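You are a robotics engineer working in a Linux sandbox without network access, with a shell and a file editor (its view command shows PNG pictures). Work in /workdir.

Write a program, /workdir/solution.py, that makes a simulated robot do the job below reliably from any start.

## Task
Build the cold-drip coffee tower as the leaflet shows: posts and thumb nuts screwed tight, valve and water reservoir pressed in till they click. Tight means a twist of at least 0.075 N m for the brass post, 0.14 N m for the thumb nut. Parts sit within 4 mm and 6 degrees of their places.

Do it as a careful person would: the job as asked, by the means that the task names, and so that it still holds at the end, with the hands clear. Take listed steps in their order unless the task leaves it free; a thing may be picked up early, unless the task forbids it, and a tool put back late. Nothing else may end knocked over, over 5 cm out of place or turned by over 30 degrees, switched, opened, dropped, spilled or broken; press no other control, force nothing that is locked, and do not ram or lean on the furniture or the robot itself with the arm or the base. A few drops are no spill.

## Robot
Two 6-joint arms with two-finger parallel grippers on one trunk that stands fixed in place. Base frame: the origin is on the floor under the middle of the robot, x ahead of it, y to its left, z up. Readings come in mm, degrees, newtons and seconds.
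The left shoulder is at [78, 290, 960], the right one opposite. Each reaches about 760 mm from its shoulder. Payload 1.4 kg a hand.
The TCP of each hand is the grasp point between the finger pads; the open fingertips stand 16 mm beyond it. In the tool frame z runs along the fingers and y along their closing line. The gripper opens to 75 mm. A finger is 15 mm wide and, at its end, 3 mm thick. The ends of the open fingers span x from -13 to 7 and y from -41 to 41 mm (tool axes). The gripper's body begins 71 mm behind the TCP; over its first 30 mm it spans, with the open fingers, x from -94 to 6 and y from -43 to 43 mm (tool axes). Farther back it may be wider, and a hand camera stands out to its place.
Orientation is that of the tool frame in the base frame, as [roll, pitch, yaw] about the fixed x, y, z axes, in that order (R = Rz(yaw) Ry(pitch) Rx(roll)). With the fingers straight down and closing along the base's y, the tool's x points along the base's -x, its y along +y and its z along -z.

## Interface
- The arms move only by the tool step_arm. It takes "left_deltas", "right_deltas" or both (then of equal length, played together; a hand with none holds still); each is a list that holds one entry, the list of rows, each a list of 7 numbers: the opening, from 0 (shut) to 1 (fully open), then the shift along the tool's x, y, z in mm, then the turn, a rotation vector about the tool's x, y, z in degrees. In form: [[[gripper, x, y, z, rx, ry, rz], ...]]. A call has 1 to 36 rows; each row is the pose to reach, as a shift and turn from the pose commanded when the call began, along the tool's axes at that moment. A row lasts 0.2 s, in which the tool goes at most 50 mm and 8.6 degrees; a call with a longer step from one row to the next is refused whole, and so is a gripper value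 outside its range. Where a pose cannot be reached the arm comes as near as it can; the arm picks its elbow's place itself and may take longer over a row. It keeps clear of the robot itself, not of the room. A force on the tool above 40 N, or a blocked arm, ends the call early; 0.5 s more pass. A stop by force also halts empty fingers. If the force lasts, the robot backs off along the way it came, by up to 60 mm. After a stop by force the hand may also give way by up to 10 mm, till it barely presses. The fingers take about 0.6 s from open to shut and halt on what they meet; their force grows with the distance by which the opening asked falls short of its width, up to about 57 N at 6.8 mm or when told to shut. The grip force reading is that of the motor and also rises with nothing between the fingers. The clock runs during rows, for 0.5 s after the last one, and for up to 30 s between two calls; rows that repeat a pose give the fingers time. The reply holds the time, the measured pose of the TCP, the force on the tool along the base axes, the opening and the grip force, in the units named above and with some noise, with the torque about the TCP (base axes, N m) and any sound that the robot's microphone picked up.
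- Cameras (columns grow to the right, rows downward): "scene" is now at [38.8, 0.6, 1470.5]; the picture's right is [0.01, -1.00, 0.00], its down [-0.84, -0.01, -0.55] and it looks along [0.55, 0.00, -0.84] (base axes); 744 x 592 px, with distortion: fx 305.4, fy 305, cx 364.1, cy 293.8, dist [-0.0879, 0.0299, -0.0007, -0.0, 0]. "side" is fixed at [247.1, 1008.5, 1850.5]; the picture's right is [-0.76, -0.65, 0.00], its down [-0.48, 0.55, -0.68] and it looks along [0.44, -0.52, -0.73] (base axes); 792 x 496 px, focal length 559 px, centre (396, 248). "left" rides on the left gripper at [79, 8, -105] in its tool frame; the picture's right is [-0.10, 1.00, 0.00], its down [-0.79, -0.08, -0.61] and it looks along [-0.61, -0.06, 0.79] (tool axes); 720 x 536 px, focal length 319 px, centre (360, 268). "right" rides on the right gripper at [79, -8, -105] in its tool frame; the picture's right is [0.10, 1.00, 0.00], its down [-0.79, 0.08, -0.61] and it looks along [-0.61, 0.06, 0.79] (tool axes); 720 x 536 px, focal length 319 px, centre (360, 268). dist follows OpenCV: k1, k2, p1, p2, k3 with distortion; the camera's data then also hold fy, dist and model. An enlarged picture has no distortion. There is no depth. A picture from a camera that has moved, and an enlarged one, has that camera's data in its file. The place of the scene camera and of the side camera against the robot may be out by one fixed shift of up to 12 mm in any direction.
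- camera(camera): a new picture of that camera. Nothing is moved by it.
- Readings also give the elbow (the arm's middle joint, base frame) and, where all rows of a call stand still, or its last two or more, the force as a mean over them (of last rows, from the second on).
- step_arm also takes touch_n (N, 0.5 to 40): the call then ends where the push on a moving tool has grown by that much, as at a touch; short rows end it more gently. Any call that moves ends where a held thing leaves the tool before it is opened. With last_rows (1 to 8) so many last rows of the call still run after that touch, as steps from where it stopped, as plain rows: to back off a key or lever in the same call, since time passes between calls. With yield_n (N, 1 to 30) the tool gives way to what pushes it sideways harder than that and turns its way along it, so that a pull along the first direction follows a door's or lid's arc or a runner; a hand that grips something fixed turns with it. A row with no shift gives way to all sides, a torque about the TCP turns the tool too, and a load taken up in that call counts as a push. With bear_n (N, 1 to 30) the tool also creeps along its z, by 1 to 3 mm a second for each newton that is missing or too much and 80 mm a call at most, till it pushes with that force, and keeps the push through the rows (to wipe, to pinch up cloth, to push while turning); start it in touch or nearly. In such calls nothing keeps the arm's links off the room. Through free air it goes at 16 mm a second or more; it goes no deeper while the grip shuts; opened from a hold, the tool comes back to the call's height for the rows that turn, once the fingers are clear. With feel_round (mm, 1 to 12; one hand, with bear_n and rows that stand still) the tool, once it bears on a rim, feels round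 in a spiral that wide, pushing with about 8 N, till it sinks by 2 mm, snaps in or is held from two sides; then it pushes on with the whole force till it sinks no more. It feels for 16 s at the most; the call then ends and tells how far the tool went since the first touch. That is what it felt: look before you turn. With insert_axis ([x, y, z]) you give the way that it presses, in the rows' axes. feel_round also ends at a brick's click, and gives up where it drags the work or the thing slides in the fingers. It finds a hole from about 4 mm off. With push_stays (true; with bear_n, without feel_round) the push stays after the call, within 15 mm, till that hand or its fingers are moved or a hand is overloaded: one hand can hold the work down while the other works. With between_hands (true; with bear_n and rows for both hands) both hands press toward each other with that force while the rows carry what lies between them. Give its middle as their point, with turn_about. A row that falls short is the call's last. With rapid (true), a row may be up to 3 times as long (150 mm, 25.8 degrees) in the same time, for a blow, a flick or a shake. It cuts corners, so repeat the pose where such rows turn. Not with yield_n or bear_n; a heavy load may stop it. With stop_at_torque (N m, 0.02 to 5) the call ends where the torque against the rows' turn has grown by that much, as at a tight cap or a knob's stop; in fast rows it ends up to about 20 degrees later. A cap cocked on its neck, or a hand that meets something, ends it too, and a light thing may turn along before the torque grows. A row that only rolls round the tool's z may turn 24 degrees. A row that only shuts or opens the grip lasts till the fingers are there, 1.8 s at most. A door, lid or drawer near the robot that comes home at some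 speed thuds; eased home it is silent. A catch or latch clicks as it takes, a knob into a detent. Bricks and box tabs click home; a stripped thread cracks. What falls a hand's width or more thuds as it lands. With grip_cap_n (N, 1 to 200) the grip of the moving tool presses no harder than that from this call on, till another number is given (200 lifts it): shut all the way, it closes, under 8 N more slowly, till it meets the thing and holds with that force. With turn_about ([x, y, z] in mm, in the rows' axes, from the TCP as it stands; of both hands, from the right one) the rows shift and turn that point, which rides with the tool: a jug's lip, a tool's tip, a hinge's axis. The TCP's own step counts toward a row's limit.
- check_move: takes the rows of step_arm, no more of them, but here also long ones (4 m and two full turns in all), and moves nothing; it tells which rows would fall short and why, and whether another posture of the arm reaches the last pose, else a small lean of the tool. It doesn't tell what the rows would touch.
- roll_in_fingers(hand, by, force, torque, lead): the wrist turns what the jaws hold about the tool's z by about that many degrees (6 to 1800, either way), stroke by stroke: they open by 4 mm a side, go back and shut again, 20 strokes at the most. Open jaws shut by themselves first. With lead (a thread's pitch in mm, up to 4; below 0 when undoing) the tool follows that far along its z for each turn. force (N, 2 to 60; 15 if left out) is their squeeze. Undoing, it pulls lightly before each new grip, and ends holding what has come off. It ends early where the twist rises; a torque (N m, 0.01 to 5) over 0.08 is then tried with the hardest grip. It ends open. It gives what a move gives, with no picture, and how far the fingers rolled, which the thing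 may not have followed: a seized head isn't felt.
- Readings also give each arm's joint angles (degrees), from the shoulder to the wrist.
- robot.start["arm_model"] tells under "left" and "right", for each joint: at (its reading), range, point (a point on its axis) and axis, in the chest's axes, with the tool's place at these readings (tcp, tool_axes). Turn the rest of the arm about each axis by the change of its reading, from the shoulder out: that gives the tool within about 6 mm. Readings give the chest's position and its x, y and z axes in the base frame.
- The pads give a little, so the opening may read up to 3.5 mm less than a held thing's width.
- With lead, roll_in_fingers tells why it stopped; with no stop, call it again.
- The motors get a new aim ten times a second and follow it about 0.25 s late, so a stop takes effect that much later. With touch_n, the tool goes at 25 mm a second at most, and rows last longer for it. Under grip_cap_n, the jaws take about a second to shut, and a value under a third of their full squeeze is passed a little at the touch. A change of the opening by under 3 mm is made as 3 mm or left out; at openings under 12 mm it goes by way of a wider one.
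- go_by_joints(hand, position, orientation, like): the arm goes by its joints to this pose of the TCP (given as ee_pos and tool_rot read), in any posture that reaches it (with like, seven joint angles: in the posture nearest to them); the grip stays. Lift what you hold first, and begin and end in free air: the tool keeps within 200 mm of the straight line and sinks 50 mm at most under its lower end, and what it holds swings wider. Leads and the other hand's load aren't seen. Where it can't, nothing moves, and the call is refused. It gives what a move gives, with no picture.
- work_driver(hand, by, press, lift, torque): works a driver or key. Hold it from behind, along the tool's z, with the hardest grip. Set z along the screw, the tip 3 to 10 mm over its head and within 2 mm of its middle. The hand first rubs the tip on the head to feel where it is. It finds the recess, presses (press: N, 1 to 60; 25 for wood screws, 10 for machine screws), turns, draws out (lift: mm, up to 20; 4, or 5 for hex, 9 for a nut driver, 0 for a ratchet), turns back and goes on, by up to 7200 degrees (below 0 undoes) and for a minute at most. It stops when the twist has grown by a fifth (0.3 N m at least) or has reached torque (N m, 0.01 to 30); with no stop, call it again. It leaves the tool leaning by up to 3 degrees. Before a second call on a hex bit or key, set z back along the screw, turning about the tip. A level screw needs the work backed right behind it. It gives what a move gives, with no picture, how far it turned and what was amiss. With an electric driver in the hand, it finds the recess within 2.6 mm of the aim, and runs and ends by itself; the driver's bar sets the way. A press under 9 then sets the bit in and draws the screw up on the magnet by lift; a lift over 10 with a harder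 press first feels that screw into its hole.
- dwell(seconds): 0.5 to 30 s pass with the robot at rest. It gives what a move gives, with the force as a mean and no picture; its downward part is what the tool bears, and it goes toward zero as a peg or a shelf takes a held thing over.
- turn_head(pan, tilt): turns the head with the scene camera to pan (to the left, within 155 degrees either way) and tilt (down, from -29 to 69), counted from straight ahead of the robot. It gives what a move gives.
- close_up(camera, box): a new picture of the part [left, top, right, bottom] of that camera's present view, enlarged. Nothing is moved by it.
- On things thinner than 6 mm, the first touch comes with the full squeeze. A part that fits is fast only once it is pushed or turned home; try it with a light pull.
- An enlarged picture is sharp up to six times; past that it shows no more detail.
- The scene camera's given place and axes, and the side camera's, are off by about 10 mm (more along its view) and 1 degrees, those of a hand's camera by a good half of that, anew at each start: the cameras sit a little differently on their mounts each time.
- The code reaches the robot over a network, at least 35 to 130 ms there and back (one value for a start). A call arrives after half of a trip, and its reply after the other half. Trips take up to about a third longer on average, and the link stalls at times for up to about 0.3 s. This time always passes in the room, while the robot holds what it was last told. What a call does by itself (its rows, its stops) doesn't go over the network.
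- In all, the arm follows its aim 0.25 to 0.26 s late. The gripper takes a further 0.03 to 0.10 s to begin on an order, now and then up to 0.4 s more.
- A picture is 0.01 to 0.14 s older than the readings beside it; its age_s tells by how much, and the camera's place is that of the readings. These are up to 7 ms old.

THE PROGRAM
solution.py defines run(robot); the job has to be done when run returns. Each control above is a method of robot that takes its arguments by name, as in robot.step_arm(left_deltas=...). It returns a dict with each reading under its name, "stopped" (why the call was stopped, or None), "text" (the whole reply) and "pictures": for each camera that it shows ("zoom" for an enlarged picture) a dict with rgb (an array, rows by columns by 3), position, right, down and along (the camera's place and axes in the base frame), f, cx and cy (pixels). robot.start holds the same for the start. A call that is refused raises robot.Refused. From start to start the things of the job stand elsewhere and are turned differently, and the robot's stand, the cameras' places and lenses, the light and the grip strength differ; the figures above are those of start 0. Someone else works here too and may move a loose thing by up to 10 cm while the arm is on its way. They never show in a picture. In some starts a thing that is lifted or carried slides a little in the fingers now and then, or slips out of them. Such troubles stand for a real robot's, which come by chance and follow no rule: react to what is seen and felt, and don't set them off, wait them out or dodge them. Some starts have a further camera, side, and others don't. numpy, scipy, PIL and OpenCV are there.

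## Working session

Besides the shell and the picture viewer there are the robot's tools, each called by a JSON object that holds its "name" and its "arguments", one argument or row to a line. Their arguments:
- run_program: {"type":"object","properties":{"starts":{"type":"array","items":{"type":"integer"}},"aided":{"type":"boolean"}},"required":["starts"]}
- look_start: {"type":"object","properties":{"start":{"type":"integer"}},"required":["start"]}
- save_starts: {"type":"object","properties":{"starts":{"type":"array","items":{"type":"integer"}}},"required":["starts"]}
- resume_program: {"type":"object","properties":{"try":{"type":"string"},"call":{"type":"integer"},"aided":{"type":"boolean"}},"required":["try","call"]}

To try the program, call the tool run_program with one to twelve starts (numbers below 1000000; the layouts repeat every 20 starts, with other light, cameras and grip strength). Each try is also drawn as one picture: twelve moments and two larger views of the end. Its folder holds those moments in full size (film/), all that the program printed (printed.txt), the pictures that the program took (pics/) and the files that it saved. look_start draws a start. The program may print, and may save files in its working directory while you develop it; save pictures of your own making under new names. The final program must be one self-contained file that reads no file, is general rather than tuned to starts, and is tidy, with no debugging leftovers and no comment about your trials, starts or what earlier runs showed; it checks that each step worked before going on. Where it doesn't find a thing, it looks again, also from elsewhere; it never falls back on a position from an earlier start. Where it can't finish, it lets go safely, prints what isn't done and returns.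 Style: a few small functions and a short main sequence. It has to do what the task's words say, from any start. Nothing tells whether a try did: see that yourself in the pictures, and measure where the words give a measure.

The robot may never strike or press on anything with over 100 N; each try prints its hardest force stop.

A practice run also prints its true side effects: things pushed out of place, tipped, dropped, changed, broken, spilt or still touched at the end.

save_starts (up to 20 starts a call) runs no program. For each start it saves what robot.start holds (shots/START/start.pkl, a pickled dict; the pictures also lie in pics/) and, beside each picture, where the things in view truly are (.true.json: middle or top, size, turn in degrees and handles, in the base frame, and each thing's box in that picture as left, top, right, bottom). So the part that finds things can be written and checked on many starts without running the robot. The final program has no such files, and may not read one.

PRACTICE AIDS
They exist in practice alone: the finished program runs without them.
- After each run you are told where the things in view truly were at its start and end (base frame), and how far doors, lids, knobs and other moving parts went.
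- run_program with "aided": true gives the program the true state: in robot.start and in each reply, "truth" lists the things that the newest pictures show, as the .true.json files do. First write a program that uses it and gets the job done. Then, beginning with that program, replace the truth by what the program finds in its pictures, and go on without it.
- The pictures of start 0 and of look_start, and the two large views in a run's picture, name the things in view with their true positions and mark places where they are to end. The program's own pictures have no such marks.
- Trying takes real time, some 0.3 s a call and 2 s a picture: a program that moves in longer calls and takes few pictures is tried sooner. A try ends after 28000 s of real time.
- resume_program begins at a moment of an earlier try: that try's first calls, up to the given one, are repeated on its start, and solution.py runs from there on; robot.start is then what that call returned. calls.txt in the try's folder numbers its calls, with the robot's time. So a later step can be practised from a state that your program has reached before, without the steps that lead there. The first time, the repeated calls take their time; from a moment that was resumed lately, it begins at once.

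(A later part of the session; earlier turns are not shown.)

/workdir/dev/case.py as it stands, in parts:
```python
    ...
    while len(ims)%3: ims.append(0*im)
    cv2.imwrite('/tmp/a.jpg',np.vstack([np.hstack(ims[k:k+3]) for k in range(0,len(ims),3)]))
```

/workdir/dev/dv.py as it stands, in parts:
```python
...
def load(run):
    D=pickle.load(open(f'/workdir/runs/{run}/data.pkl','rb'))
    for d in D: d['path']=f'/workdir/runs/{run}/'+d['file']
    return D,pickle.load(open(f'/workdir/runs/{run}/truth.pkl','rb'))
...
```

{"name": "run_program", "arguments": {
  "starts": [150,151,152,153,154,155,156,157,158,159]
}}

```text
start 150: the program ran to its end; ended at 2055 s after 1191 calls; force stops 0; side effects: none; picture: runs/042_start150/film.png
truly, at the start (base frame, mm): drip tower base middle [640.0, -126.0, 755.0], turned -103.0 degrees; wide-holed shelf middle [502.0, -95.0, 746.0], turned -87.0 degrees; narrow-holed shelf middle [391.0, -98.0, 746.0], turned 80.0 degrees; coffee flask middle [698.0, 103.0, 777.0], turned -93.0 degrees; amber brewing chamber middle [576.0, 163.0, 773.0], turned 67.0 degrees; steel filter middle [431.0, -290.0, 759.0], turned -96.0 degrees; drip spreader middle [485.0, 62.0, 749.0], turned 157.0 degrees; reservoir cover middle [408.0, 124.0, 754.0], turned 0.0 degrees; brass post middle [573.0, -420.0, 876.0], turned -92.0 degrees; thumb nut middle [499.0, -407.0, 776.0], turned -92.0 degrees; brass post middle [571.0, -485.0, 876.0], turned -92.0 degrees; thumb nut middle [496.0, -472.0, 776.0], turned -92.0 degrees; drip valve middle [362.0, -293.0, 756.0], turned 31.0 degrees; water reservoir middle [513.0, -235.0, 769.0], turned -99.0 degrees; parts block middle [539.0, -398.0, 757.0], turned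 -92.0 degrees; menu stand middle [507.0, 449.0, 1006.0], turned -108.0 degrees
truly, at the end (base frame, mm): drip tower base middle [638.0, -125.0, 755.0], turned -103.0 degrees; wide-holed shelf middle [638.0, -125.0, 856.0], turned -102.0 degrees; narrow-holed shelf middle [638.0, -125.0, 971.0], turned 77.0 degrees; coffee flask middle [639.0, -125.0, 797.0], turned -159.0 degrees; amber brewing chamber middle [639.0, -126.0, 879.0], turned 45.0 degrees; steel filter middle [639.0, -127.0, 885.0], turned -77.0 degrees; drip spreader middle [640.0, -125.0, 915.0], turned 137.0 degrees; reservoir cover middle [638.0, -125.0, 1081.0], turned -27.0 degrees; brass post middle [655.0, -52.0, 872.0], turned -61.0 degrees; thumb nut middle [655.0, -52.0, 989.0], turned -97.0 degrees; brass post middle [622.0, -198.0, 872.0], turned -64.0 degrees; thumb nut middle [622.0, -198.0, 989.0], turned -96.0 degrees; drip valve middle [638.0, -125.0, 979.0], turned -144.0 degrees; water reservoir middle [638.0, -125.0, 1031.0], turned -174.0 degrees
truly, parts that move: till key seven slides from 0 (shut) to 4 (open) mm: -0 at the start, -0 to -0 on the way, -0 at the end
The post is screwed down, with a twist of 0.30 N m.
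The post is screwed down, with a twist of 0.13 N m.
Trying the flask again: the flask had to be laid better first.
Trying the filter again: the right arm was stopped: stopped in row 7 (right hand): the held thing left the tool; the commanded pose is now the measured one.
Trying the filter again: the filter is not where it was expected.
The nut is screwed down, with a twist of 0.33 N m.
The nut is screwed down, with a twist of 0.58 N m.
The tower is built.

start 151: the program ran to its end; ended at 2413 s after 1162 calls; force stops 0; side effects: none; picture: runs/042_start151/film.png
truly, at the start (base frame, mm): drip tower base middle [562.0, 277.0, 755.0], turned -78.0 degrees; wide-holed shelf middle [445.0, 252.0, 746.0], turned -78.0 degrees; narrow-holed shelf middle [347.0, 231.0, 746.0], turned -78.0 degrees; coffee flask middle [315.0, 383.0, 777.0], turned -19.0 degrees; amber brewing chamber middle [262.0, 473.0, 773.0], turned 76.0 degrees; steel filter middle [449.0, 124.0, 759.0], turned 98.0 degrees; drip spreader middle [500.0, 525.0, 749.0], turned -107.0 degrees; reservoir cover middle [552.0, 449.0, 754.0], turned 11.0 degrees; brass post middle [614.0, 26.0, 876.0], turned -78.0 degrees; thumb nut middle [539.0, 20.0, 776.0], turned -78.0 degrees; brass post middle [627.0, -38.0, 876.0], turned -78.0 degrees; thumb nut middle [552.0, -44.0, 776.0], turned -78.0 degrees; drip valve middle [348.0, 82.0, 756.0], turned -147.0 degrees; water reservoir middle [238.0, 291.0, 770.0], turned 171.0 degrees
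truly, at the end (base frame, mm): drip tower base middle [571.0, 276.0, 755.0], turned -72.0 degrees; wide-holed shelf middle [570.0, 276.0, 856.0], turned -72.0 degrees; narrow-holed shelf middle [570.0, 277.0, 971.0], turned -72.0 degrees; coffee flask middle [572.0, 277.0, 797.0], turned 11.0 degrees; amber brewing chamber middle [570.0, 275.0, 879.0], turned -14.0 degrees; steel filter middle [570.0, 275.0, 885.0], turned 120.0 degrees; drip spreader middle [571.0, 275.0, 915.0], turned -137.0 degrees; reservoir cover middle [552.0, 449.0, 754.0], turned 11.0 degrees; brass post middle [548.0, 348.0, 872.0], turned -43.0 degrees; thumb nut middle [548.0, 348.0, 989.0], turned -63.0 degrees; brass post middle [593.0, 205.0, 872.0], turned -54.0 degrees; thumb nut middle [593.0, 205.0, 989.0], turned -74.0 degrees; drip valve middle [647.0, 262.0, 756.0], turned -158.0 degrees; water reservoir middle [238.0, 291.0, 770.0], turned 171.0 degrees; menu stand middle [228.0, 789.0, 1006.0], turned -86.0 degrees
The post is screwed down, with a twist of 0.27 N m.
The post is screwed down, with a twist of 0.15 N m.
The nut is screwed down, with a twist of 0.38 N m.
The nut is screwed down, with a twist of 0.52 N m.
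Trying the valve again: the left arm was stopped: stopped in row 6 (left hand): the held thing left the tool; the commanded pose is now the measured one.
Trying the valve again: the valve is nowhere to be seen.
Trying the valve again: the valve is nowhere to be seen.
Trying the valve again: the valve is nowhere to be seen.
Trying the valve again: the valve is nowhere to be seen.
Trying the valve again: the valve is nowhere to be seen.
Trying the valve again: the valve is nowhere to be seen.
Trying the valve again: the valve is not where it was expected.
Trying the valve again: the valve is nowhere to be seen.
Trying the valve again: the valve is not where it was expected.
Trying the valve again: the valve is not where it was expected.
Trying the valve again: the left hand did not get its grip.
Trying the valve again: the valve has been moved.
Trying the valve again: the left hand did not get its grip.
Stopping, as the valve could not be mounted. Not done: valve, reservoir, cover.

start 152: the program ran to its end; ended at 1801 s after 1094 calls; force stops 0; side effects: none; picture: runs/042_start152/film.png
truly, at the start (base frame, mm): drip tower base middle [621.0, 70.0, 755.0], turned -80.0 degrees; wide-holed shelf middle [503.0, 49.0, 746.0], turned -90.0 degrees; narrow-holed shelf middle [391.0, -115.0, 746.0], turned 87.0 degrees; coffee flask middle [456.0, 239.0, 777.0], turned -110.0 degrees; amber brewing chamber middle [405.0, 336.0, 773.0], turned 31.0 degrees; steel filter middle [478.0, -151.0, 759.0], turned -86.0 degrees; drip spreader middle [565.0, 305.0, 749.0], turned 4.0 degrees; reservoir cover middle [620.0, 226.0, 754.0], turned -80.0 degrees; brass post middle [637.0, -209.0, 876.0], turned -78.0 degrees; thumb nut middle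 [562.0, -215.0, 776.0], turned -78.0 degrees; brass post middle [651.0, -272.0, 876.0], turned -78.0 degrees; thumb nut middle [575.0, -279.0, 776.0], turned -78.0 degrees; drip valve middle [396.0, 34.0, 756.0], turned 74.0 degrees; water reservoir middle [693.0, -144.0, 771.0], turned 49.0 degrees; menu stand middle [376.0, 605.0, 1006.0], turned -94.0 degrees; parts block middle [599.0, -197.0, 757.0], turned -78.0 degrees
truly, at the end (base frame, mm): drip tower base middle [620.0, 69.0, 755.0], turned -81.0 degrees; wide-holed shelf middle [620.0, 70.0, 856.0], turned -81.0 degrees; narrow-holed shelf middle [621.0, 69.0, 971.0], turned 100.0 degrees; coffee flask middle [622.0, 69.0, 797.0], turned -121.0 degrees; amber brewing chamber middle [619.0, 69.0, 879.0], turned -60.0 degrees; steel filter middle [617.0, 69.0, 885.0], turned -56.0 degrees; drip spreader middle [619.0, 69.0, 915.0], turned -16.0 degrees; reservoir cover middle [621.0, 70.0, 1081.0], turned -130.0 degrees; brass post middle [608.0, 143.0, 872.0], turned -47.0 degrees; thumb nut middle [608.0, 143.0, 989.0], turned -114.0 degrees; brass post middle [633.0, -5.0, 872.0], turned -58.0 degrees; thumb nut middle [633.0, -5.0, 989.0], turned -81.0 degrees; drip valve middle [621.0, 69.0, 979.0], turned 155.0 degrees; water reservoir middle [621.0, 69.0, 1031.0], turned 51.0 degrees; menu stand middle [376.0, 605.0, 1006.0], turned -94.0 degrees
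The post is screwed down, with a twist of 0.21 N m.
The post is screwed down, with a twist of 0.17 N m.
The nut is screwed down, with a twist of 0.37 N m.
The nut is screwed down, with a twist of 0.63 N m.
The tower is built.

start 153: the program ran to its end; ended at 1836 s after 1039 calls; force stops 0; side effects: none; picture: runs/042_start153/film.png
truly, at the start (base frame, mm): drip tower base middle [662.0, -70.0, 755.0], turned -94.0 degrees; wide-holed shelf middle [549.0, -66.0, 746.0], turned -94.0 degrees; narrow-holed shelf middle [436.0, -28.0, 746.0], turned 83.0 degrees; coffee flask middle [494.0, 214.0, 777.0], turned 16.0 degrees; amber brewing chamber middle [542.0, 93.0, 773.0], turned -98.0 degrees; steel filter middle [441.0, -201.0, 759.0], turned 112.0 degrees; drip spreader middle [450.0, 109.0, 749.0], turned 80.0 degrees; reservoir cover middle [589.0, 177.0, 754.0], turned -71.0 degrees; brass post middle [604.0, -310.0, 876.0], turned -89.0 degrees; thumb nut middle [529.0, -301.0, 776.0], turned -89.0 degrees; brass post middle [605.0, -375.0, 876.0], turned -89.0 degrees; thumb nut middle [530.0, -366.0, 776.0], turned -89.0 degrees; drip valve middle [366.0, -211.0, 756.0], turned -77.0 degrees; water reservoir middle [593.0, -220.0, 792.0], turned -89.0 degrees; parts block middle [569.0, -290.0, 757.0], turned -89.0 degrees; menu stand middle [468.0, 520.0, 1006.0], turned -102.0 degrees
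truly, at the end (base frame, mm): drip tower base middle [661.0, -70.0, 755.0], turned -94.0 degrees; wide-holed shelf middle [661.0, -69.0, 856.0], turned -94.0 degrees; narrow-holed shelf middle [661.0, -69.0, 971.0], turned 86.0 degrees; coffee flask middle [662.0, -69.0, 797.0], turned -15.0 degrees; amber brewing chamber middle [663.0, -69.0, 879.0], turned -118.0 degrees; steel filter middle [662.0, -67.0, 885.0], turned 112.0 degrees; drip spreader middle [664.0, -69.0, 915.0], turned 80.0 degrees; reservoir cover middle [661.0, -70.0, 1081.0], turned -132.0 degrees; brass post middle [666.0, 5.0, 872.0], turned -59.0 degrees; thumb nut middle [666.0, 5.0, 989.0], turned -118.0 degrees; brass post middle [656.0, -145.0, 872.0], turned -70.0 degrees; thumb nut middle [656.0, -145.0, 989.0], turned -85.0 degrees; drip valve middle [661.0, -69.0, 979.0], turned -160.0 degrees; water reservoir middle [661.0, -69.0, 1031.0], turned -80.0 degrees; menu stand middle [468.0, 520.0, 1006.0], turned -102.0 degrees
truly, parts that move: till key seven slides from 0 (shut) to 4 (open) mm: -0 at the start, -0 to -0 on the way, -0 at the end
The post is screwed down, with a twist of 0.13 N m.
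The post is screwed down, with a twist of 0.22 N m.
The nut is screwed down, with a twist of 0.40 N m.
The nut is screwed down, with a twist of 0.19 N m.
The tower is built.

start 154: the program ran to its end; ended at 2094 s after 1197 calls; force stops 0; side effects: none; picture: runs/042_start154/film.png
truly, at the start (base frame, mm): drip tower base middle [624.0, 144.0, 755.0], turned -130.0 degrees; wide-holed shelf middle [519.0, 207.0, 746.0], turned -119.0 degrees; narrow-holed shelf middle [426.0, 254.0, 746.0], turned -129.0 degrees; coffee flask middle [526.0, 454.0, 777.0], turned 150.0 degrees; amber brewing chamber middle [649.0, 440.0, 773.0], turned 149.0 degrees; steel filter middle [296.0, 147.0, 759.0], turned -131.0 degrees; drip spreader middle [779.0, 343.0, 749.0], turned 48.0 degrees; reservoir cover middle [569.0, 361.0, 754.0], turned -33.0 degrees; brass post middle [426.0, -76.0, 876.0], turned -130.0 degrees; thumb nut middle [375.0, -20.0, 776.0], turned -130.0 degrees; brass post middle [384.0, -126.0, 876.0], turned -130.0 degrees; thumb nut middle [333.0, -70.0, 776.0], turned -130.0 degrees; drip valve middle [389.0, 48.0, 765.0], turned 126.0 degrees; water reservoir middle [331.0, 276.0, 769.0], turned 157.0 degrees; parts block middle [412.0, -38.0, 757.0], turned -130.0 degrees; leaflet middle [538.0, -229.0, 873.0], turned 51.0 degrees
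truly, at the end (base frame, mm): drip tower base middle [625.0, 141.0, 755.0], turned -132.0 degrees; wide-holed shelf middle [625.0, 141.0, 856.0], turned 48.0 degrees; narrow-holed shelf middle [625.0, 142.0, 971.0], turned -133.0 degrees; coffee flask middle [626.0, 140.0, 797.0], turned 111.0 degrees; amber brewing chamber middle [626.0, 140.0, 879.0], turned 119.0 degrees; steel filter middle [625.0, 139.0, 885.0], turned -78.0 degrees; drip spreader middle [626.0, 141.0, 915.0], turned 23.0 degrees; reservoir cover middle [624.0, 142.0, 1081.0], turned -78.0 degrees; brass post middle [675.0, 197.0, 872.0], turned -92.0 degrees; thumb nut middle [675.0, 197.0, 989.0], turned -105.0 degrees; brass post middle [575.0, 85.0, 872.0], turned -102.0 degrees; thumb nut middle [575.0, 85.0, 989.0], turned -120.0 degrees; drip valve middle [625.0, 142.0, 979.0], turned 148.0 degrees; water reservoir middle [625.0, 142.0, 1031.0], turned -178.0 degrees
The post is screwed down, with a twist of 0.23 N m.
The post is screwed down, with a twist of 0.19 N m.
Trying the spreader again: the spreader had to be laid better first.
Trying the spreader again: the spreader had to be laid better first.
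The nut is screwed down, with a twist of 0.27 N m.
The nut is screwed down, with a twist of 0.42 N m.
Trying the cover again: the left arm was stopped: stopped in row 5 (left hand): the held thing left the tool; the commanded pose is now the measured one.
The tower is built.

start 155: the program ran to its end; ended at 1964 s after 1126 calls; force stops 0; side effects: none; picture: runs/042_start155/film.png
truly, at the start (base frame, mm): drip tower base middle [653.0, 47.0, 755.0], turned -83.0 degrees; wide-holed shelf middle [513.0, 19.0, 746.0], turned -85.0 degrees; narrow-holed shelf middle [419.0, -1.0, 746.0], turned -90.0 degrees; coffee flask middle [389.0, 164.0, 777.0], turned 62.0 degrees; amber brewing chamber middle [368.0, 270.0, 773.0], turned 158.0 degrees; steel filter middle [418.0, -173.0, 759.0], turned -152.0 degrees; drip spreader middle [533.0, 193.0, 749.0], turned 93.0 degrees; reservoir cover middle [468.0, 284.0, 754.0], turned 165.0 degrees; brass post middle [689.0, -250.0, 876.0], turned -81.0 degrees; thumb nut middle [614.0, -251.0, 776.0], turned -81.0 degrees; brass post middle [699.0, -314.0, 876.0], turned -81.0 degrees; thumb nut middle [624.0, -315.0, 776.0], turned -81.0 degrees; drip valve middle [524.0, -108.0, 756.0], turned 35.0 degrees; water reservoir middle [462.0, 59.0, 768.0], turned -169.0 degrees; menu stand middle [395.0, 579.0, 1006.0], turned -94.0 degrees; parts block middle [652.0, -235.0, 757.0], turned -81.0 degrees
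truly, at the end (base frame, mm): drip tower base middle [652.0, 46.0, 755.0], turned -86.0 degrees; wide-holed shelf middle [652.0, 46.0, 856.0], turned -85.0 degrees; narrow-holed shelf middle [652.0, 47.0, 971.0], turned -85.0 degrees; coffee flask middle [652.0, 45.0, 797.0], turned 73.0 degrees; amber brewing chamber middle [653.0, 47.0, 879.0], turned 148.0 degrees; steel filter middle [652.0, 46.0, 885.0], turned -121.0 degrees; drip spreader middle [653.0, 46.0, 915.0], turned 33.0 degrees; reservoir cover middle [651.0, 46.0, 1081.0], turned 106.0 degrees; brass post middle [646.0, 120.0, 872.0], turned -53.0 degrees; thumb nut middle [646.0, 120.0, 989.0], turned -82.0 degrees; brass post middle [658.0, -29.0, 872.0], turned -52.0 degrees; thumb nut middle [658.0, -29.0, 989.0], turned -91.0 degrees; drip valve middle [652.0, 47.0, 979.0], turned -169.0 degrees; water reservoir middle [652.0, 47.0, 1031.0], turned -173.0 degrees; menu stand middle [395.0, 579.0, 1006.0], turned -94.0 degrees
truly, parts that move: till key seven slides from 0 (shut) to 4 (open) mm: -0 at the start, -0 to -0 on the way, -0 at the end
The post is screwed down, with a twist of 0.32 N m.
The post is screwed down, with a twist of 0.35 N m.
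Trying the nut again: the nut had to be laid better first.
The nut is screwed down, with a twist of 0.74 N m.
The nut is screwed down, with a twist of 0.39 N m.
Trying the valve again: the valve had to be laid better first.
The tower is built.

start 156: the program ran to its end; ended at 1865 s after 1134 calls; force stops 0; side effects: none; picture: runs/042_start156/film.png
truly, at the start (base frame, mm): drip tower base middle [607.0, 26.0, 755.0], turned -102.0 degrees; wide-holed shelf middle [500.0, 77.0, 746.0], turned -107.0 degrees; narrow-holed shelf middle [381.0, 74.0, 746.0], turned -102.0 degrees; coffee flask middle [440.0, 329.0, 777.0], turned 120.0 degrees; amber brewing chamber middle [412.0, 211.0, 773.0], turned -17.0 degrees; steel filter middle [360.0, -125.0, 759.0], turned -22.0 degrees; drip spreader middle [577.0, 216.0, 749.0], turned 4.0 degrees; reservoir cover middle [595.0, 313.0, 754.0], turned 80.0 degrees; brass post middle [540.0, -236.0, 876.0], turned -95.0 degrees; thumb nut middle [466.0, -219.0, 776.0], turned -95.0 degrees; brass post middle [534.0, -301.0, 876.0], turned -95.0 degrees; thumb nut middle [460.0, -284.0, 776.0], turned -95.0 degrees; drip valve middle [360.0, -48.0, 756.0], turned 116.0 degrees; water reservoir middle [321.0, 108.0, 769.0], turned 158.0 degrees; parts block middle [507.0, -213.0, 757.0], turned -95.0 degrees; menu stand middle [503.0, 630.0, 1006.0], turned -110.0 degrees
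truly, at the end (base frame, mm): drip tower base middle [606.0, 25.0, 755.0], turned -102.0 degrees; wide-holed shelf middle [607.0, 25.0, 856.0], turned 78.0 degrees; narrow-holed shelf middle [606.0, 26.0, 971.0], turned -102.0 degrees; coffee flask middle [607.0, 26.0, 797.0], turned 103.0 degrees; amber brewing chamber middle [607.0, 24.0, 879.0], turned -27.0 degrees; steel filter middle [606.0, 23.0, 885.0], turned -3.0 degrees; drip spreader middle [608.0, 24.0, 915.0], turned -6.0 degrees; reservoir cover middle [606.0, 26.0, 1081.0], turned 21.0 degrees; brass post middle [622.0, 99.0, 872.0], turned -64.0 degrees; thumb nut middle [622.0, 99.0, 989.0], turned -85.0 degrees; brass post middle [590.0, -48.0, 872.0], turned -78.0 degrees; thumb nut middle [590.0, -48.0, 989.0], turned -92.0 degrees; drip valve middle [606.0, 26.0, 979.0], turned -159.0 degrees; water reservoir middle [606.0, 26.0, 1031.0], turned 145.0 degrees
The post is screwed down, with a twist of 0.29 N m.
The post is screwed down, with a twist of 0.12 N m.
Trying the flask again: the flask is not where it was expected.
The nut is screwed down, with a twist of 0.67 N m.
The nut is screwed down, with a twist of 0.38 N m.
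The tower is built.

start 157: the program ran to its end; ended at 1892 s after 1075 calls; force stops 0; side effects: none; picture: runs/042_start157/film.png
truly, at the start (base frame, mm): drip tower base middle [566.0, -63.0, 755.0], turned -89.0 degrees; wide-holed shelf middle [436.0, -68.0, 746.0], turned -105.0 degrees; narrow-holed shelf middle [321.0, -43.0, 746.0], turned -100.0 degrees; coffee flask middle [330.0, 135.0, 777.0], turned 80.0 degrees; amber brewing chamber middle [333.0, 222.0, 773.0], turned -168.0 degrees; steel filter middle [397.0, -199.0, 759.0], turned 178.0 degrees; drip spreader middle [532.0, 141.0, 749.0], turned -20.0 degrees; reservoir cover middle [441.0, 130.0, 754.0], turned -113.0 degrees; brass post middle [543.0, -319.0, 876.0], turned -92.0 degrees; thumb nut middle [468.0, -306.0, 776.0], turned -92.0 degrees; brass post middle [540.0, -384.0, 876.0], turned -92.0 degrees; thumb nut middle [465.0, -371.0, 776.0], turned -92.0 degrees; drip valve middle [595.0, -225.0, 756.0], turned -97.0 degrees; water reservoir middle [311.0, -244.0, 769.0], turned -176.0 degrees; parts block middle [509.0, -298.0, 757.0], turned -92.0 degrees; menu stand middle [361.0, 517.0, 1006.0], turned -100.0 degrees
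truly, at the end (base frame, mm): drip tower base middle [566.0, -63.0, 755.0], turned -89.0 degrees; wide-holed shelf middle [566.0, -63.0, 856.0], turned -89.0 degrees; narrow-holed shelf middle [566.0, -63.0, 971.0], turned -90.0 degrees; coffee flask middle [567.0, -63.0, 797.0], turned 39.0 degrees; amber brewing chamber middle [567.0, -62.0, 879.0], turned 152.0 degrees; steel filter middle [567.0, -63.0, 885.0], turned -171.0 degrees; drip spreader middle [567.0, -62.0, 915.0], turned -19.0 degrees; reservoir cover middle [567.0, -62.0, 1081.0], turned -133.0 degrees; brass post middle [565.0, 12.0, 872.0], turned -63.0 degrees; thumb nut middle [565.0, 12.0, 989.0], turned -98.0 degrees; brass post middle [567.0, -138.0, 872.0], turned -72.0 degrees; thumb nut middle [567.0, -138.0, 989.0], turned -78.0 degrees; drip valve middle [566.0, -63.0, 979.0], turned -82.0 degrees; water reservoir middle [566.0, -63.0, 1031.0], turned -154.0 degrees; menu stand middle [361.0, 517.0, 1006.0], turned -100.0 degrees
truly, parts that move: till key seven slides from 0 (shut) to 4 (open) mm: -0 at the start, -0 to -0 on the way, -0 at the end
The post is screwed down, with a twist of 0.36 N m.
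The post is screwed down, with a twist of 0.33 N m.
Trying the wide shelf again: the wide shelf is not where it was expected.
The nut is screwed down, with a twist of 0.51 N m.
The nut is screwed down, with a twist of 0.32 N m.
Trying the valve again: the valve had to be laid better first.
The tower is built.

start 158: the program ran to its end; ended at 1871 s after 1053 calls; force stops 0; side effects: none; picture: runs/042_start158/film.png
truly, at the start (base frame, mm): drip tower base middle [525.0, 89.0, 755.0], turned -97.0 degrees; wide-holed shelf middle [411.0, 45.0, 746.0], turned -89.0 degrees; narrow-holed shelf middle [308.0, 55.0, 746.0], turned 76.0 degrees; coffee flask middle [380.0, 205.0, 777.0], turned -165.0 degrees; amber brewing chamber middle [273.0, 302.0, 773.0], turned -41.0 degrees; steel filter middle [327.0, -149.0, 759.0], turned 5.0 degrees; drip spreader middle [417.0, 319.0, 749.0], turned 149.0 degrees; reservoir cover middle [537.0, 259.0, 754.0], turned -15.0 degrees; brass post middle [539.0, -231.0, 876.0], turned -86.0 degrees; thumb nut middle [463.0, -226.0, 776.0], turned -85.0 degrees; brass post middle [544.0, -295.0, 876.0], turned -86.0 degrees; thumb nut middle [468.0, -291.0, 776.0], turned -86.0 degrees; drip valve middle [524.0, -57.0, 756.0], turned 81.0 degrees; water reservoir middle [522.0, -142.0, 792.0], turned -86.0 degrees; parts block middle [502.0, -213.0, 757.0], turned -86.0 degrees; menu stand middle [305.0, 614.0, 1006.0], turned -97.0 degrees
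truly, at the end (base frame, mm): drip tower base middle [525.0, 89.0, 755.0], turned -97.0 degrees; wide-holed shelf middle [525.0, 90.0, 856.0], turned -97.0 degrees; narrow-holed shelf middle [525.0, 89.0, 971.0], turned -97.0 degrees; coffee flask middle [526.0, 89.0, 797.0], turned -174.0 degrees; amber brewing chamber middle [525.0, 91.0, 879.0], turned -91.0 degrees; steel filter middle [525.0, 91.0, 885.0], turned 42.0 degrees; drip spreader middle [526.0, 90.0, 915.0], turned 118.0 degrees; reservoir cover middle [525.0, 88.0, 1081.0], turned -36.0 degrees; brass post middle [534.0, 164.0, 872.0], turned -55.0 degrees; thumb nut middle [534.0, 164.0, 989.0], turned -76.0 degrees; brass post middle [516.0, 15.0, 872.0], turned -44.0 degrees; thumb nut middle [516.0, 15.0, 989.0], turned -75.0 degrees; drip valve middle [525.0, 89.0, 979.0], turned 28.0 degrees; water reservoir middle [525.0, 89.0, 1031.0], turned -65.0 degrees; menu stand middle [305.0, 614.0, 1006.0], turned -97.0 degrees
truly, parts that move: till key seven slides from 0 (shut) to 4 (open) mm: -0 at the start, -0 to -0 on the way, -0 at the end
The post is screwed down, with a twist of 0.12 N m.
The post is screwed down, with a twist of 0.20 N m.
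The nut is screwed down, with a twist of 0.23 N m.
The nut is screwed down, with a twist of 0.32 N m.
The tower is built.

start 159: the program ran to its end; ended at 2006 s after 1155 calls; force stops 0; side effects: none; picture: runs/042_start159/film.png
truly, at the start (base frame, mm): drip tower base middle [596.0, 32.0, 755.0], turned -99.0 degrees; wide-holed shelf middle [492.0, 54.0, 746.0], turned -103.0 degrees; narrow-holed shelf middle [364.0, 96.0, 746.0], turned -106.0 degrees; coffee flask middle [415.0, 284.0, 777.0], turned 38.0 degrees; amber brewing chamber middle [430.0, 409.0, 773.0], turned 58.0 degrees; steel filter middle [344.0, -96.0, 759.0], turned 33.0 degrees; drip spreader middle [582.0, 249.0, 749.0], turned -124.0 degrees; reservoir cover middle [659.0, 176.0, 754.0], turned -42.0 degrees; brass post middle [562.0, -228.0, 876.0], turned -101.0 degrees; thumb nut middle [491.0, -204.0, 776.0], turned -101.0 degrees; brass post middle [549.0, -292.0, 876.0], turned -101.0 degrees; thumb nut middle [477.0, -268.0, 776.0], turned -101.0 degrees; drip valve middle [422.0, -125.0, 756.0], turned 75.0 degrees; water reservoir middle [410.0, 38.0, 768.0], turned -51.0 degrees; parts block middle [532.0, -202.0, 757.0], turned -101.0 degrees
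truly, at the end (base frame, mm): drip tower base middle [593.0, 33.0, 755.0], turned -97.0 degrees; wide-holed shelf middle [593.0, 34.0, 856.0], turned -97.0 degrees; narrow-holed shelf middle [593.0, 34.0, 971.0], turned -97.0 degrees; coffee flask middle [595.0, 34.0, 797.0], turned 17.0 degrees; amber brewing chamber middle [594.0, 35.0, 879.0], turned -40.0 degrees; steel filter middle [593.0, 35.0, 885.0], turned 62.0 degrees; drip spreader middle [594.0, 34.0, 915.0], turned -143.0 degrees; reservoir cover middle [592.0, 34.0, 1081.0], turned -52.0 degrees; brass post middle [603.0, 108.0, 872.0], turned -69.0 degrees; thumb nut middle [603.0, 108.0, 989.0], turned -116.0 degrees; brass post middle [584.0, -41.0, 872.0], turned -71.0 degrees; thumb nut middle [584.0, -41.0, 989.0], turned -109.0 degrees; drip valve middle [593.0, 34.0, 979.0], turned 144.0 degrees; water reservoir middle [592.0, 34.0, 1031.0], turned -118.0 degrees
The post is screwed down, with a twist of 0.21 N m.
The post is screwed down, with a twist of 0.18 N m.
Trying the wide shelf again: the left hand did not get its grip.
The nut is screwed down, with a twist of 0.50 N m.
Trying the nut again: the fingers have come off the nut.
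Trying the nut again: the right arm was stopped: stopped in row 4 (right hand): the held thing left the tool; the commanded pose is now the measured one.
Trying the nut again: the fingers have come off the nut.
Trying the nut again: the right arm was stopped: stopped in row 4 (right hand): the held thing left the tool; the commanded pose is now the measured one.
The nut is screwed down, with a twist of 0.46 N m.
The tower is built.
```

```bash
cd /workdir; ls runs/042_start151/film; ls runs/042_start151/pics | wc -l; ls runs/042_start151/pics | tail -8; grep -n go_by runs/042_start151/calls.txt; cat runs/042_start151/pics/$(ls runs/042_start151/pics | grep json | tail -1) | head -c 600
```

```text
00_0s.png
01_73s.png
02_125s.png
03_210s.png
04_338s.png
05_534s.png
06_817s.png
07_1010s.png
08_1248s.png
09_1540s.png
10_1929s.png
11_2413s.png
1208
994_zoom.json
994_zoom.png
995_zoom.json
995_zoom.png
998_zoom.json
998_zoom.png
999_zoom.json
999_zoom.png
876:876 1561.3 s go_by_joints
877:877 1562.1 s go_by_joints
{"position": [31.2, 35.6, 1470.5], "right": [0.4185, -0.9082, 0.0], "down": [-0.7607, -0.3506, -0.5462], "along": [0.4961, 0.2286, -0.8376], "f": 1361.9, "cx": 867.9, "cy": 7.4, "age_s": 0.052}
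```

View /workdir/runs/042_start151/film.png

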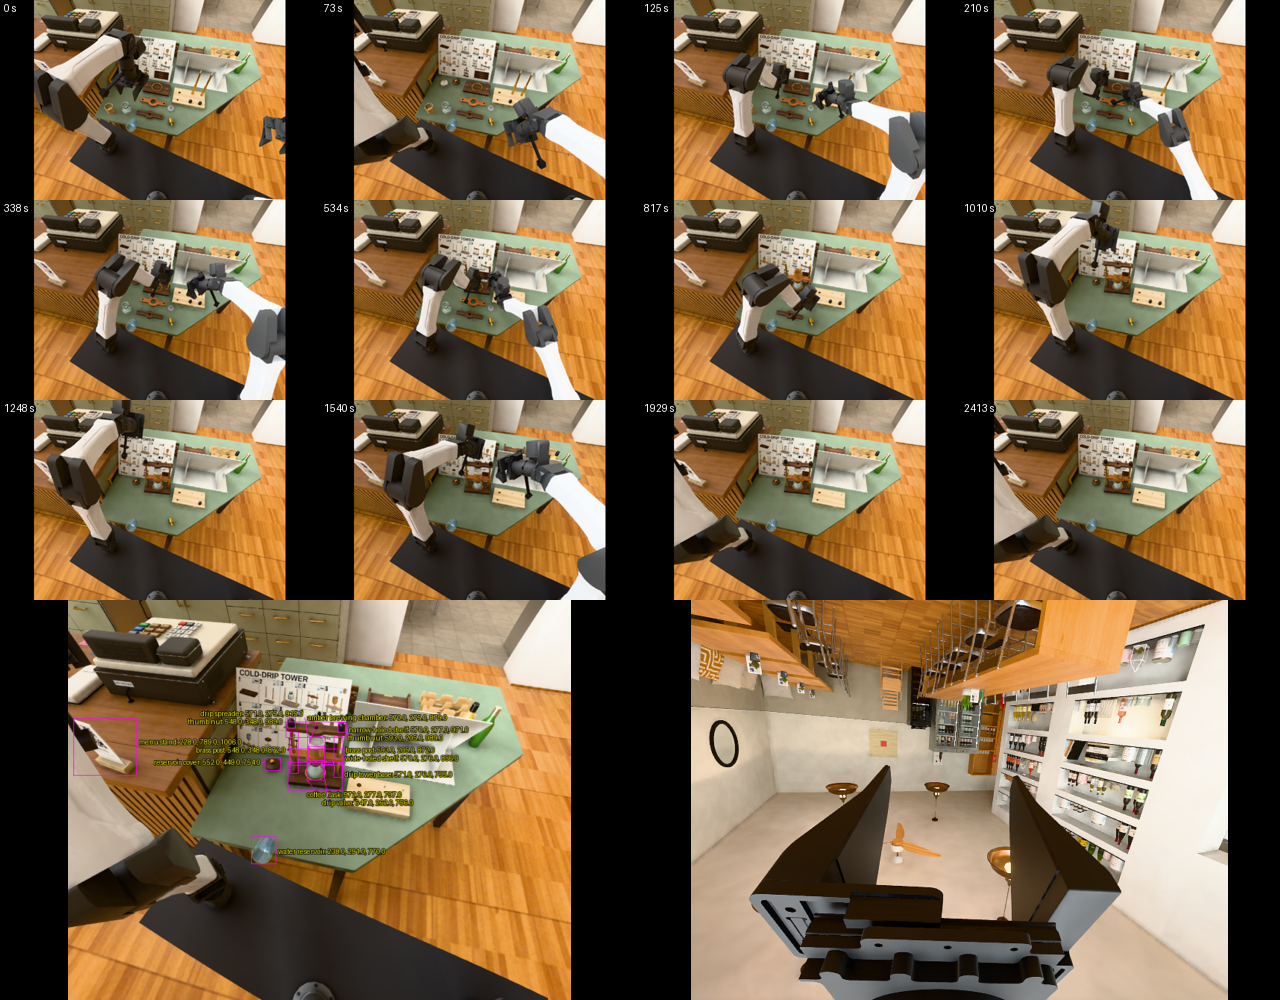

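```bash
cd /workdir; sed -n 868,925p runs/042_start151/calls.txt | awk '{printf "%s:%s ", $1, $4}'; echo; ls runs/042_start151/pics | grep png | sort -n | awk -F_ '$1>=866 && $1<=925' | tr '\n' ' '; cat dev/src/50_grips.py
```

```text
868:step_arm 869:step_arm 870:camera 871:close_up 872:close_up 873:step_arm 874:step_arm 875:step_arm 876:go_by_joints 877:go_by_joints 878:step_arm 879:step_arm 880:step_arm 881:step_arm 882:close_up 883:close_up 884:close_up 885:close_up 886:close_up 887:close_up 888:step_arm 889:close_up 890:close_up 891:close_up 892:close_up 893:step_arm 894:step_arm 895:close_up 896:close_up 897:close_up 898:close_up 899:step_arm 900:close_up 901:close_up 902:close_up 903:close_up 904:close_up 905:close_up 906:step_arm 907:close_up 908:close_up 909:close_up 910:close_up 911:step_arm 912:step_arm 913:close_up 914:close_up 915:close_up 916:close_up 917:step_arm 918:close_up 919:close_up 920:close_up 921:close_up 922:close_up 923:close_up 924:step_arm 925:close_up 
866_left.png 867_zoom.png 877_left.png 878_zoom.png 893_left.png 894_zoom.png 898_zoom.png 899_zoom.png 900_zoom.png 901_zoom.png 902_zoom.png 903_zoom.png 905_left.png 906_zoom.png 916_left.png 917_zoom.png 918_zoom.png 921_left.png 922_zoom.png 923_zoom.png 924_left.png 925_zoom.png # ---------------------------------------------------------------- choosing grips

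Grip = collections.namedtuple("Grip", "tool width cost")  # the tool's pose in the part's frame
# A grip put on a part: the fingers, open by spare mm more than its width, come from away.
Reach = collections.namedtuple("Reach", "cost arm grip tool away spare", defaults=(None, None, 0))

# Where a round part may be pinched: height, diameter, and how far from the TCP toward the fingertips.
PINCHES = {
    "post": [(70, 15.8, 2), (45, 15.8, 2), (125, 11, 2), (170, 11, 2), (80, 15.8, 11), (40, 15.8, 13), (150, 11, 12)],
    "flask": [(26, 64, 2)],
    "chamber": [(45, 52, 2)],
    "filter": [(34, 11, 9), (38, 11, 8), (2, 43, 6)],
    "spreader": [(14.5, 54, 8), (7, 54, 9), (0, 43.2, 13)],
    "nut": [(14.5, 21.8, 7), (11, 21.8, 11.5)],
    "valve": [(38, 32, 6), (43, 32, 9), (27, 32, 9), (12, 13, 9), (25, 32, 13)],
    "reservoir": [(55, 58, 2), (75, 58, 6), (41, 58, 6), (6, 14, 9)],
    "cover": [(25, 16, 9), (13, 60, 9), (8, 60, 8)],
}
FACES = {"valve": (12, 35, 26), "nut": (1.5, 11.5, 23)}  # a pinch on its two faces, when it lies crosswise: radius, height, width
POKES = [(70, 0), (55, 0), (42, 0), (35, 0), (40, 35), (40, -35), (36, 90), (36, -90)]  # dip and roll of shut fingers that press
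PICK_LIFT, RELEASE = 35, 8
DIPS = (-90, -60, -45, -30, -15, 0, 10, 20, 30, 38, 45, 52, 60, 75, 90)


def pinch(point, heading, dip, roll, depth):
    return tool_pose(point, heading, dip, roll) @ shift(0, 0, -depth)


def gripper(T, gap):
    hand = Body("hand", PALM, T)
    return [hand] + [Body("finger", solids, shift(0, side * gap / 2, 0), hand) for solids, side in zip(FINGERS, (1, -1))]


def apart(bodies, others):
    rows = np.vstack([body.skin() for body in bodies])
    return min((other.distance(rows[:, :3], 60) - rows[:, 3]).min() for other in others)


@functools.cache
def grips(name):
    """The grips that a part allows, the best first."""
    if name in PINCHES:
        found = [Grip(pinch((0, 0, height), 0, dip, roll, depth), width, 6 * rank + abs(dip - 45) / 8 + roll / 60)
                 for rank, (height, width, depth) in enumerate(PINCHES[name]) for dip in DIPS for roll in (0, 180)]
    else:
        found = [Grip(pinch((x, y, 6), heading, 0, roll, 0), 12, abs(heading - 90) / 15 + abs(x) / 6)
                 for x, y in ((0, -32 if name == "wide shelf" else -23), (45, -10), (-45, -10))
                 for heading in (50, 70, 90, 110, 130) for roll in (90, -90)]
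        found += [Grip(pinch((x, 0, 2.8 + 9.5 * np.cos(np.radians(dip - 45))), heading, dip, 0, 9), 30, x / 20 + abs(dip - 70) / 15)
                  for x in (58, 74) for heading in (0, 180) for dip in (45, 60, 75, 90)]
    if name in FACES:
        radius, height, width = FACES[name]
        found += [Grip(pinch((radius, 0, height), heading, 0, roll, 11) @ shift(x, 0, 0), width, 40 + abs(heading - 180) / 10)
                  for heading in range(90, 271, 15) for roll in (90, -90) for x in (0, -4)]
    part = Body(name, SHAPES[name], np.eye(4))
    return sorted((g for g in found if apart(gripper(g.tool, g.width + 3), [part]) > 0.8), key=lambda g: g.cost)


@functools.cache
def symmetries(name):
    return [pose(rot("z", angle)) for angle in range(0, 360, 10 if name in PINCHES else 180)]


def open_gap(grip, spare=14):
    return min(grip.width + spare, 75)


def held_grip(arm):
    return Grip(inv(arm.held.T), arm.gap + 0.6, 0)


@contextlib.contextmanager
def supposing(thing, **values):
    """Gives attributes other values for a while."""
    before = {key: getattr(thing, key) for key in values}
    vars(thing).update(values)
    try:
        yield
    finally:
        vars(thing).update(before)


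@contextlib.contextmanager
def posed(arm, q, gap):
    """Shows the arm in another posture for a while."""
    arm.show(q, gap)
    try:
        yield
    finally:
        arm.show(arm.posture, arm.gap)


def strain(postures):
    """A cost that grows as postures near the joint limits or bend the wrist aside."""
    if any(q is None for q in postures):
        return np.inf
    return 30 / min(joint_margin(q) for q in postures) + abs(postures[0][4] - 90) / 20 + abs(postures[0][5]) / 60


def find_reach(cell, arm, grip, part, place, lift, spare, room=1.2):
    """The easiest free way to have this grip on the part at a place, and lift mm above it."""
    tools = [place @ S @ grip.tool for S in symmetries(part.name)]
    postures = [[arm.posture_for(shift(0, 0, z) @ T, 2.5) for z in (0, lift)] for T in tools]
    whim = max(cell.attempt - 1, 0)  # so that a way that keeps failing gives place to others
    costs = [strain(pair) for pair in postures] + whim * (DICE.random(len(tools)) + 4 * DICE.random())
    free = functools.partial(cell.clearance, arm, caution=6, ignore=arm.partner.bodies)
    with supposing(part, T=place, parent=None), supposing(arm, held=None):
        for k in np.argsort(costs)[:np.isfinite(costs).sum()]:
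            if free(postures[k][:1], open_gap(grip, spare))[0] < room:
                continue
            with supposing(part, T=shift(0, 0, -1000)):
                if free(postures[k][1:], grip.width + 3)[0] < room:
                    continue
            for away in 50 * unit([UP - 2 * tools[k][:3, 2], -tools[k][:3, 2], UP]):
                way = [arm.posture_for(shift(away * share) @ tools[k], 2.5) for share in (0.15, 0.35, 0.65, 1)]
                if strain(way) < np.inf and (free(way, open_gap(grip, spare)) > room + np.array([0, 0, 0.8, 2.8])).all():
                    return Reach(costs[k] + grip.cost / 2, arm, grip, tools[k], away, spare)


def find_meeting(cell, part, give, take):
    """Where one hand can pass the part to the other: the giver's posture, and the taker's Reach."""
    giver, taker, back = give.arm, take.arm, shift(0, 0, -50)
    holding = [body for z in (0, -20) for body in gripper(give.grip.tool @ shift(0, 0, z), open_gap(give.grip))]
    tools = [S @ take.grip.tool for S in symmetries(part.name)]
    gaps = [apart(gripper(T, open_gap(take.grip)) + gripper(T @ shift(0, 0, -20), take.grip.width), holding) for T in tools]
    roomy = [(T, gap) for T, gap in zip(tools, gaps) if gap > 5]
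    choices = []
    for R, (T, gap) in zip(Rotation.random(2000, 0).as_matrix(), itertools.cycle(roomy)):
        place = pose(R, DICE.uniform((330, -80, 980), (480, 80, 1100))) @ shift(-part.solids[0].box.mean(0))
        if (place @ T)[0, 2] > -0.2 and (place @ give.grip.tool)[0, 2] > -0.2:
            pairs = [[arm.posture_for(place @ tool @ step, 8) for step in (np.eye(4), back)]
                     for arm, tool in ((giver, give.grip.tool), (taker, T))]
            choices.append((sum(map(strain, pairs)) + 150 / gap, place, place @ T, pairs))
    for cost, place, tool, (giving, taking) in sorted(choices, key=first)[:40]:
        if cost < np.inf and cell.clearance(giver, giving, 75, taker.bodies + [part]).min() > 25:
            with posed(giver, giving[0], give.grip.width), supposing(part, T=place, parent=None), supposing(taker, held=None):
                others = [body for body in cell.parts + cell.furniture if body is not part]
                if (cell.clearance(taker, taking, open_gap(take.grip)).min() > 1.2 and apart([part], others) > 25
                        and cell.clearance(taker, taking, 75, giver.fingers + [giver.hand, part]).min() > 25):
                    return giving[0], Reach(cost, taker, take.grip, tool, -50 * tool[:3, 2])


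def reaches(cell, part, *where):
    found = (find_reach(cell, arm, grip, part, *where) for grip in grips(part.name) for arm in cell.arms)
    return (reach for reach in found if reach)


def plan_grips(cell, part, goal, lift):
    """The grip that brings the part to its goal, or else two, with a hand-over between them; None if there are none."""
    starts = [Reach(0, arm, held_grip(arm)) for arm in cell.arms if arm.held is part]
    ends, direct, best = [], [], (np.inf, None)
    room = 1.2 if any(reaches(cell, part, goal, lift, RELEASE)) else -0.5
    for end in reaches(cell, part, goal, lift, RELEASE, room):
        ends.append(end)
        start = not starts and find_reach(cell, end.arm, end.grip, part, part.world, PICK_LIFT, 14)
        direct += [start._replace(cost=start.cost + end.cost)] if start else []
        if direct and min(map(first, direct)) < end.grip.cost + 5:
            break
    if direct:
        return [min(direct, key=first)]
    starts = starts or list(reaches(cell, part, part.world, PICK_LIFT, 14))
    pairs = sorted(((a.cost + b.cost, [a, b]) for a, b in itertools.product(starts, ends) if a.arm is not b.arm), key=first)
    for count, (cost, pair) in enumerate(pairs):
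        if cost + 12 > best[0] or count > (40 if best[1] else 150):
            break
        meeting = find_meeting(cell, part, *pair)
        best = min(best, (cost + meeting[1].cost, pair), key=first) if meeting else best
    return best[1]
```

```bash
cd /workdir/dev; cat > t80.py <<'EOF'
import json,glob,os,numpy as np,cv2
R='/workdir/runs/042_start151/pics/';P=np.array([647,262,756.])
fs=sorted(glob.glob(R+'*.json'),key=lambda f:int(os.path.basename(f).split('_')[0]))
print(fs[-1]);ims=[];seen=[]
for f in fs[::-1][:260]:
    j=json.load(open(f));d=P-j['position'];z=d@j['along']
    if z<50: continue
    u=j['cx']+j['f']*(d@j['right'])/z;v=j['cy']+j['f']*(d@j['down'])/z
    im=cv2.imread(f[:-4]+'png')
    if 30<u<im.shape[1]-30 and 30<v<im.shape[0]-30 and all(np.linalg.norm(np.subtract(j['position'],s))>25 for s in seen):
        seen.append(j['position']);h=int(110*j['f']/z)
        c=cv2.resize(cv2.getRectSubPix(im,(2*h,2*h),(u,v)),(300,300));cv2.putText(c,os.path.basename(f)[:-5]+str(np.round(j['position']).astype(int)),(3,14),0,.42,(0,0,255),1);ims.append(c)
print(len(ims));ims=ims[:20]
while len(ims)%5: ims.append(0*ims[0])
cv2.imwrite('/tmp/a.jpg',np.vstack([np.hstack(ims[k:k+5]) for k in range(0,len(ims),5)]))
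EOF
python3 t80.py; cat drop.sh; ls *.py | tr '\n' ' '; ls cells | tr '\n' ' '
```

```text
/workdir/runs/042_start151/pics/1223_zoom.json
16
export OMP_NUM_THREADS=1 OPENBLAS_NUM_THREADS=1
echo $1 | xargs -n1 -P2 sh -c "timeout ${4:-250} python drop.py \$0 $2 $3 2>&1 | tail -${5:-14}" | grep -v '^ *$'
ba.py case.py collect.py conf.py dbg.py drop.py dry.py dv.py e1.py e2.py e3.py e4.py ed.py exp1.py exp2.py exp3.py exp4.py exp5.py exp6.py exp7.py gates.py kin.py kin0.py lab.py st.py stub.py sub.py t1.py t10.py t11.py t12.py t13.py t14.py t15.py t16.py t17.py t18.py t19.py t2.py t20.py t21.py t22.py t23.py t24.py t25.py t26.py t3.py t30.py t31.py t32.py t33.py t34.py t35.py t36.py t37.py t38.py t4.py t40.py t41.py t42.py t43.py t44.py t45.py t46.py t47.py t48.py t49.py t5.py t50.py t51.py t52.py t53.py t54.py t55.py t56.py t57.py t58.py t59.py t6.py t60.py t61.py t62.py t63.py t64.py t65.py t66.py t67.py t68.py t69.py t7.py t70.py t8.py t80.py t9.py tile.py tower.py tower_v1.py tower_v10.py tower_v2.py tower_v3.py tower_v4.py tower_v5.py tower_v6.py tower_v7.py tower_v8.py truths.py tw.py 20.pkl 21.pkl 22.pkl 23.pkl 24.pkl 25.pkl 26.pkl 27.pkl 28.pkl 29.pkl 30.pkl 31.pkl 32.pkl 33.pkl 34.pkl 35.pkl 36.pkl 37.pkl 38.pkl 39.pkl 
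```

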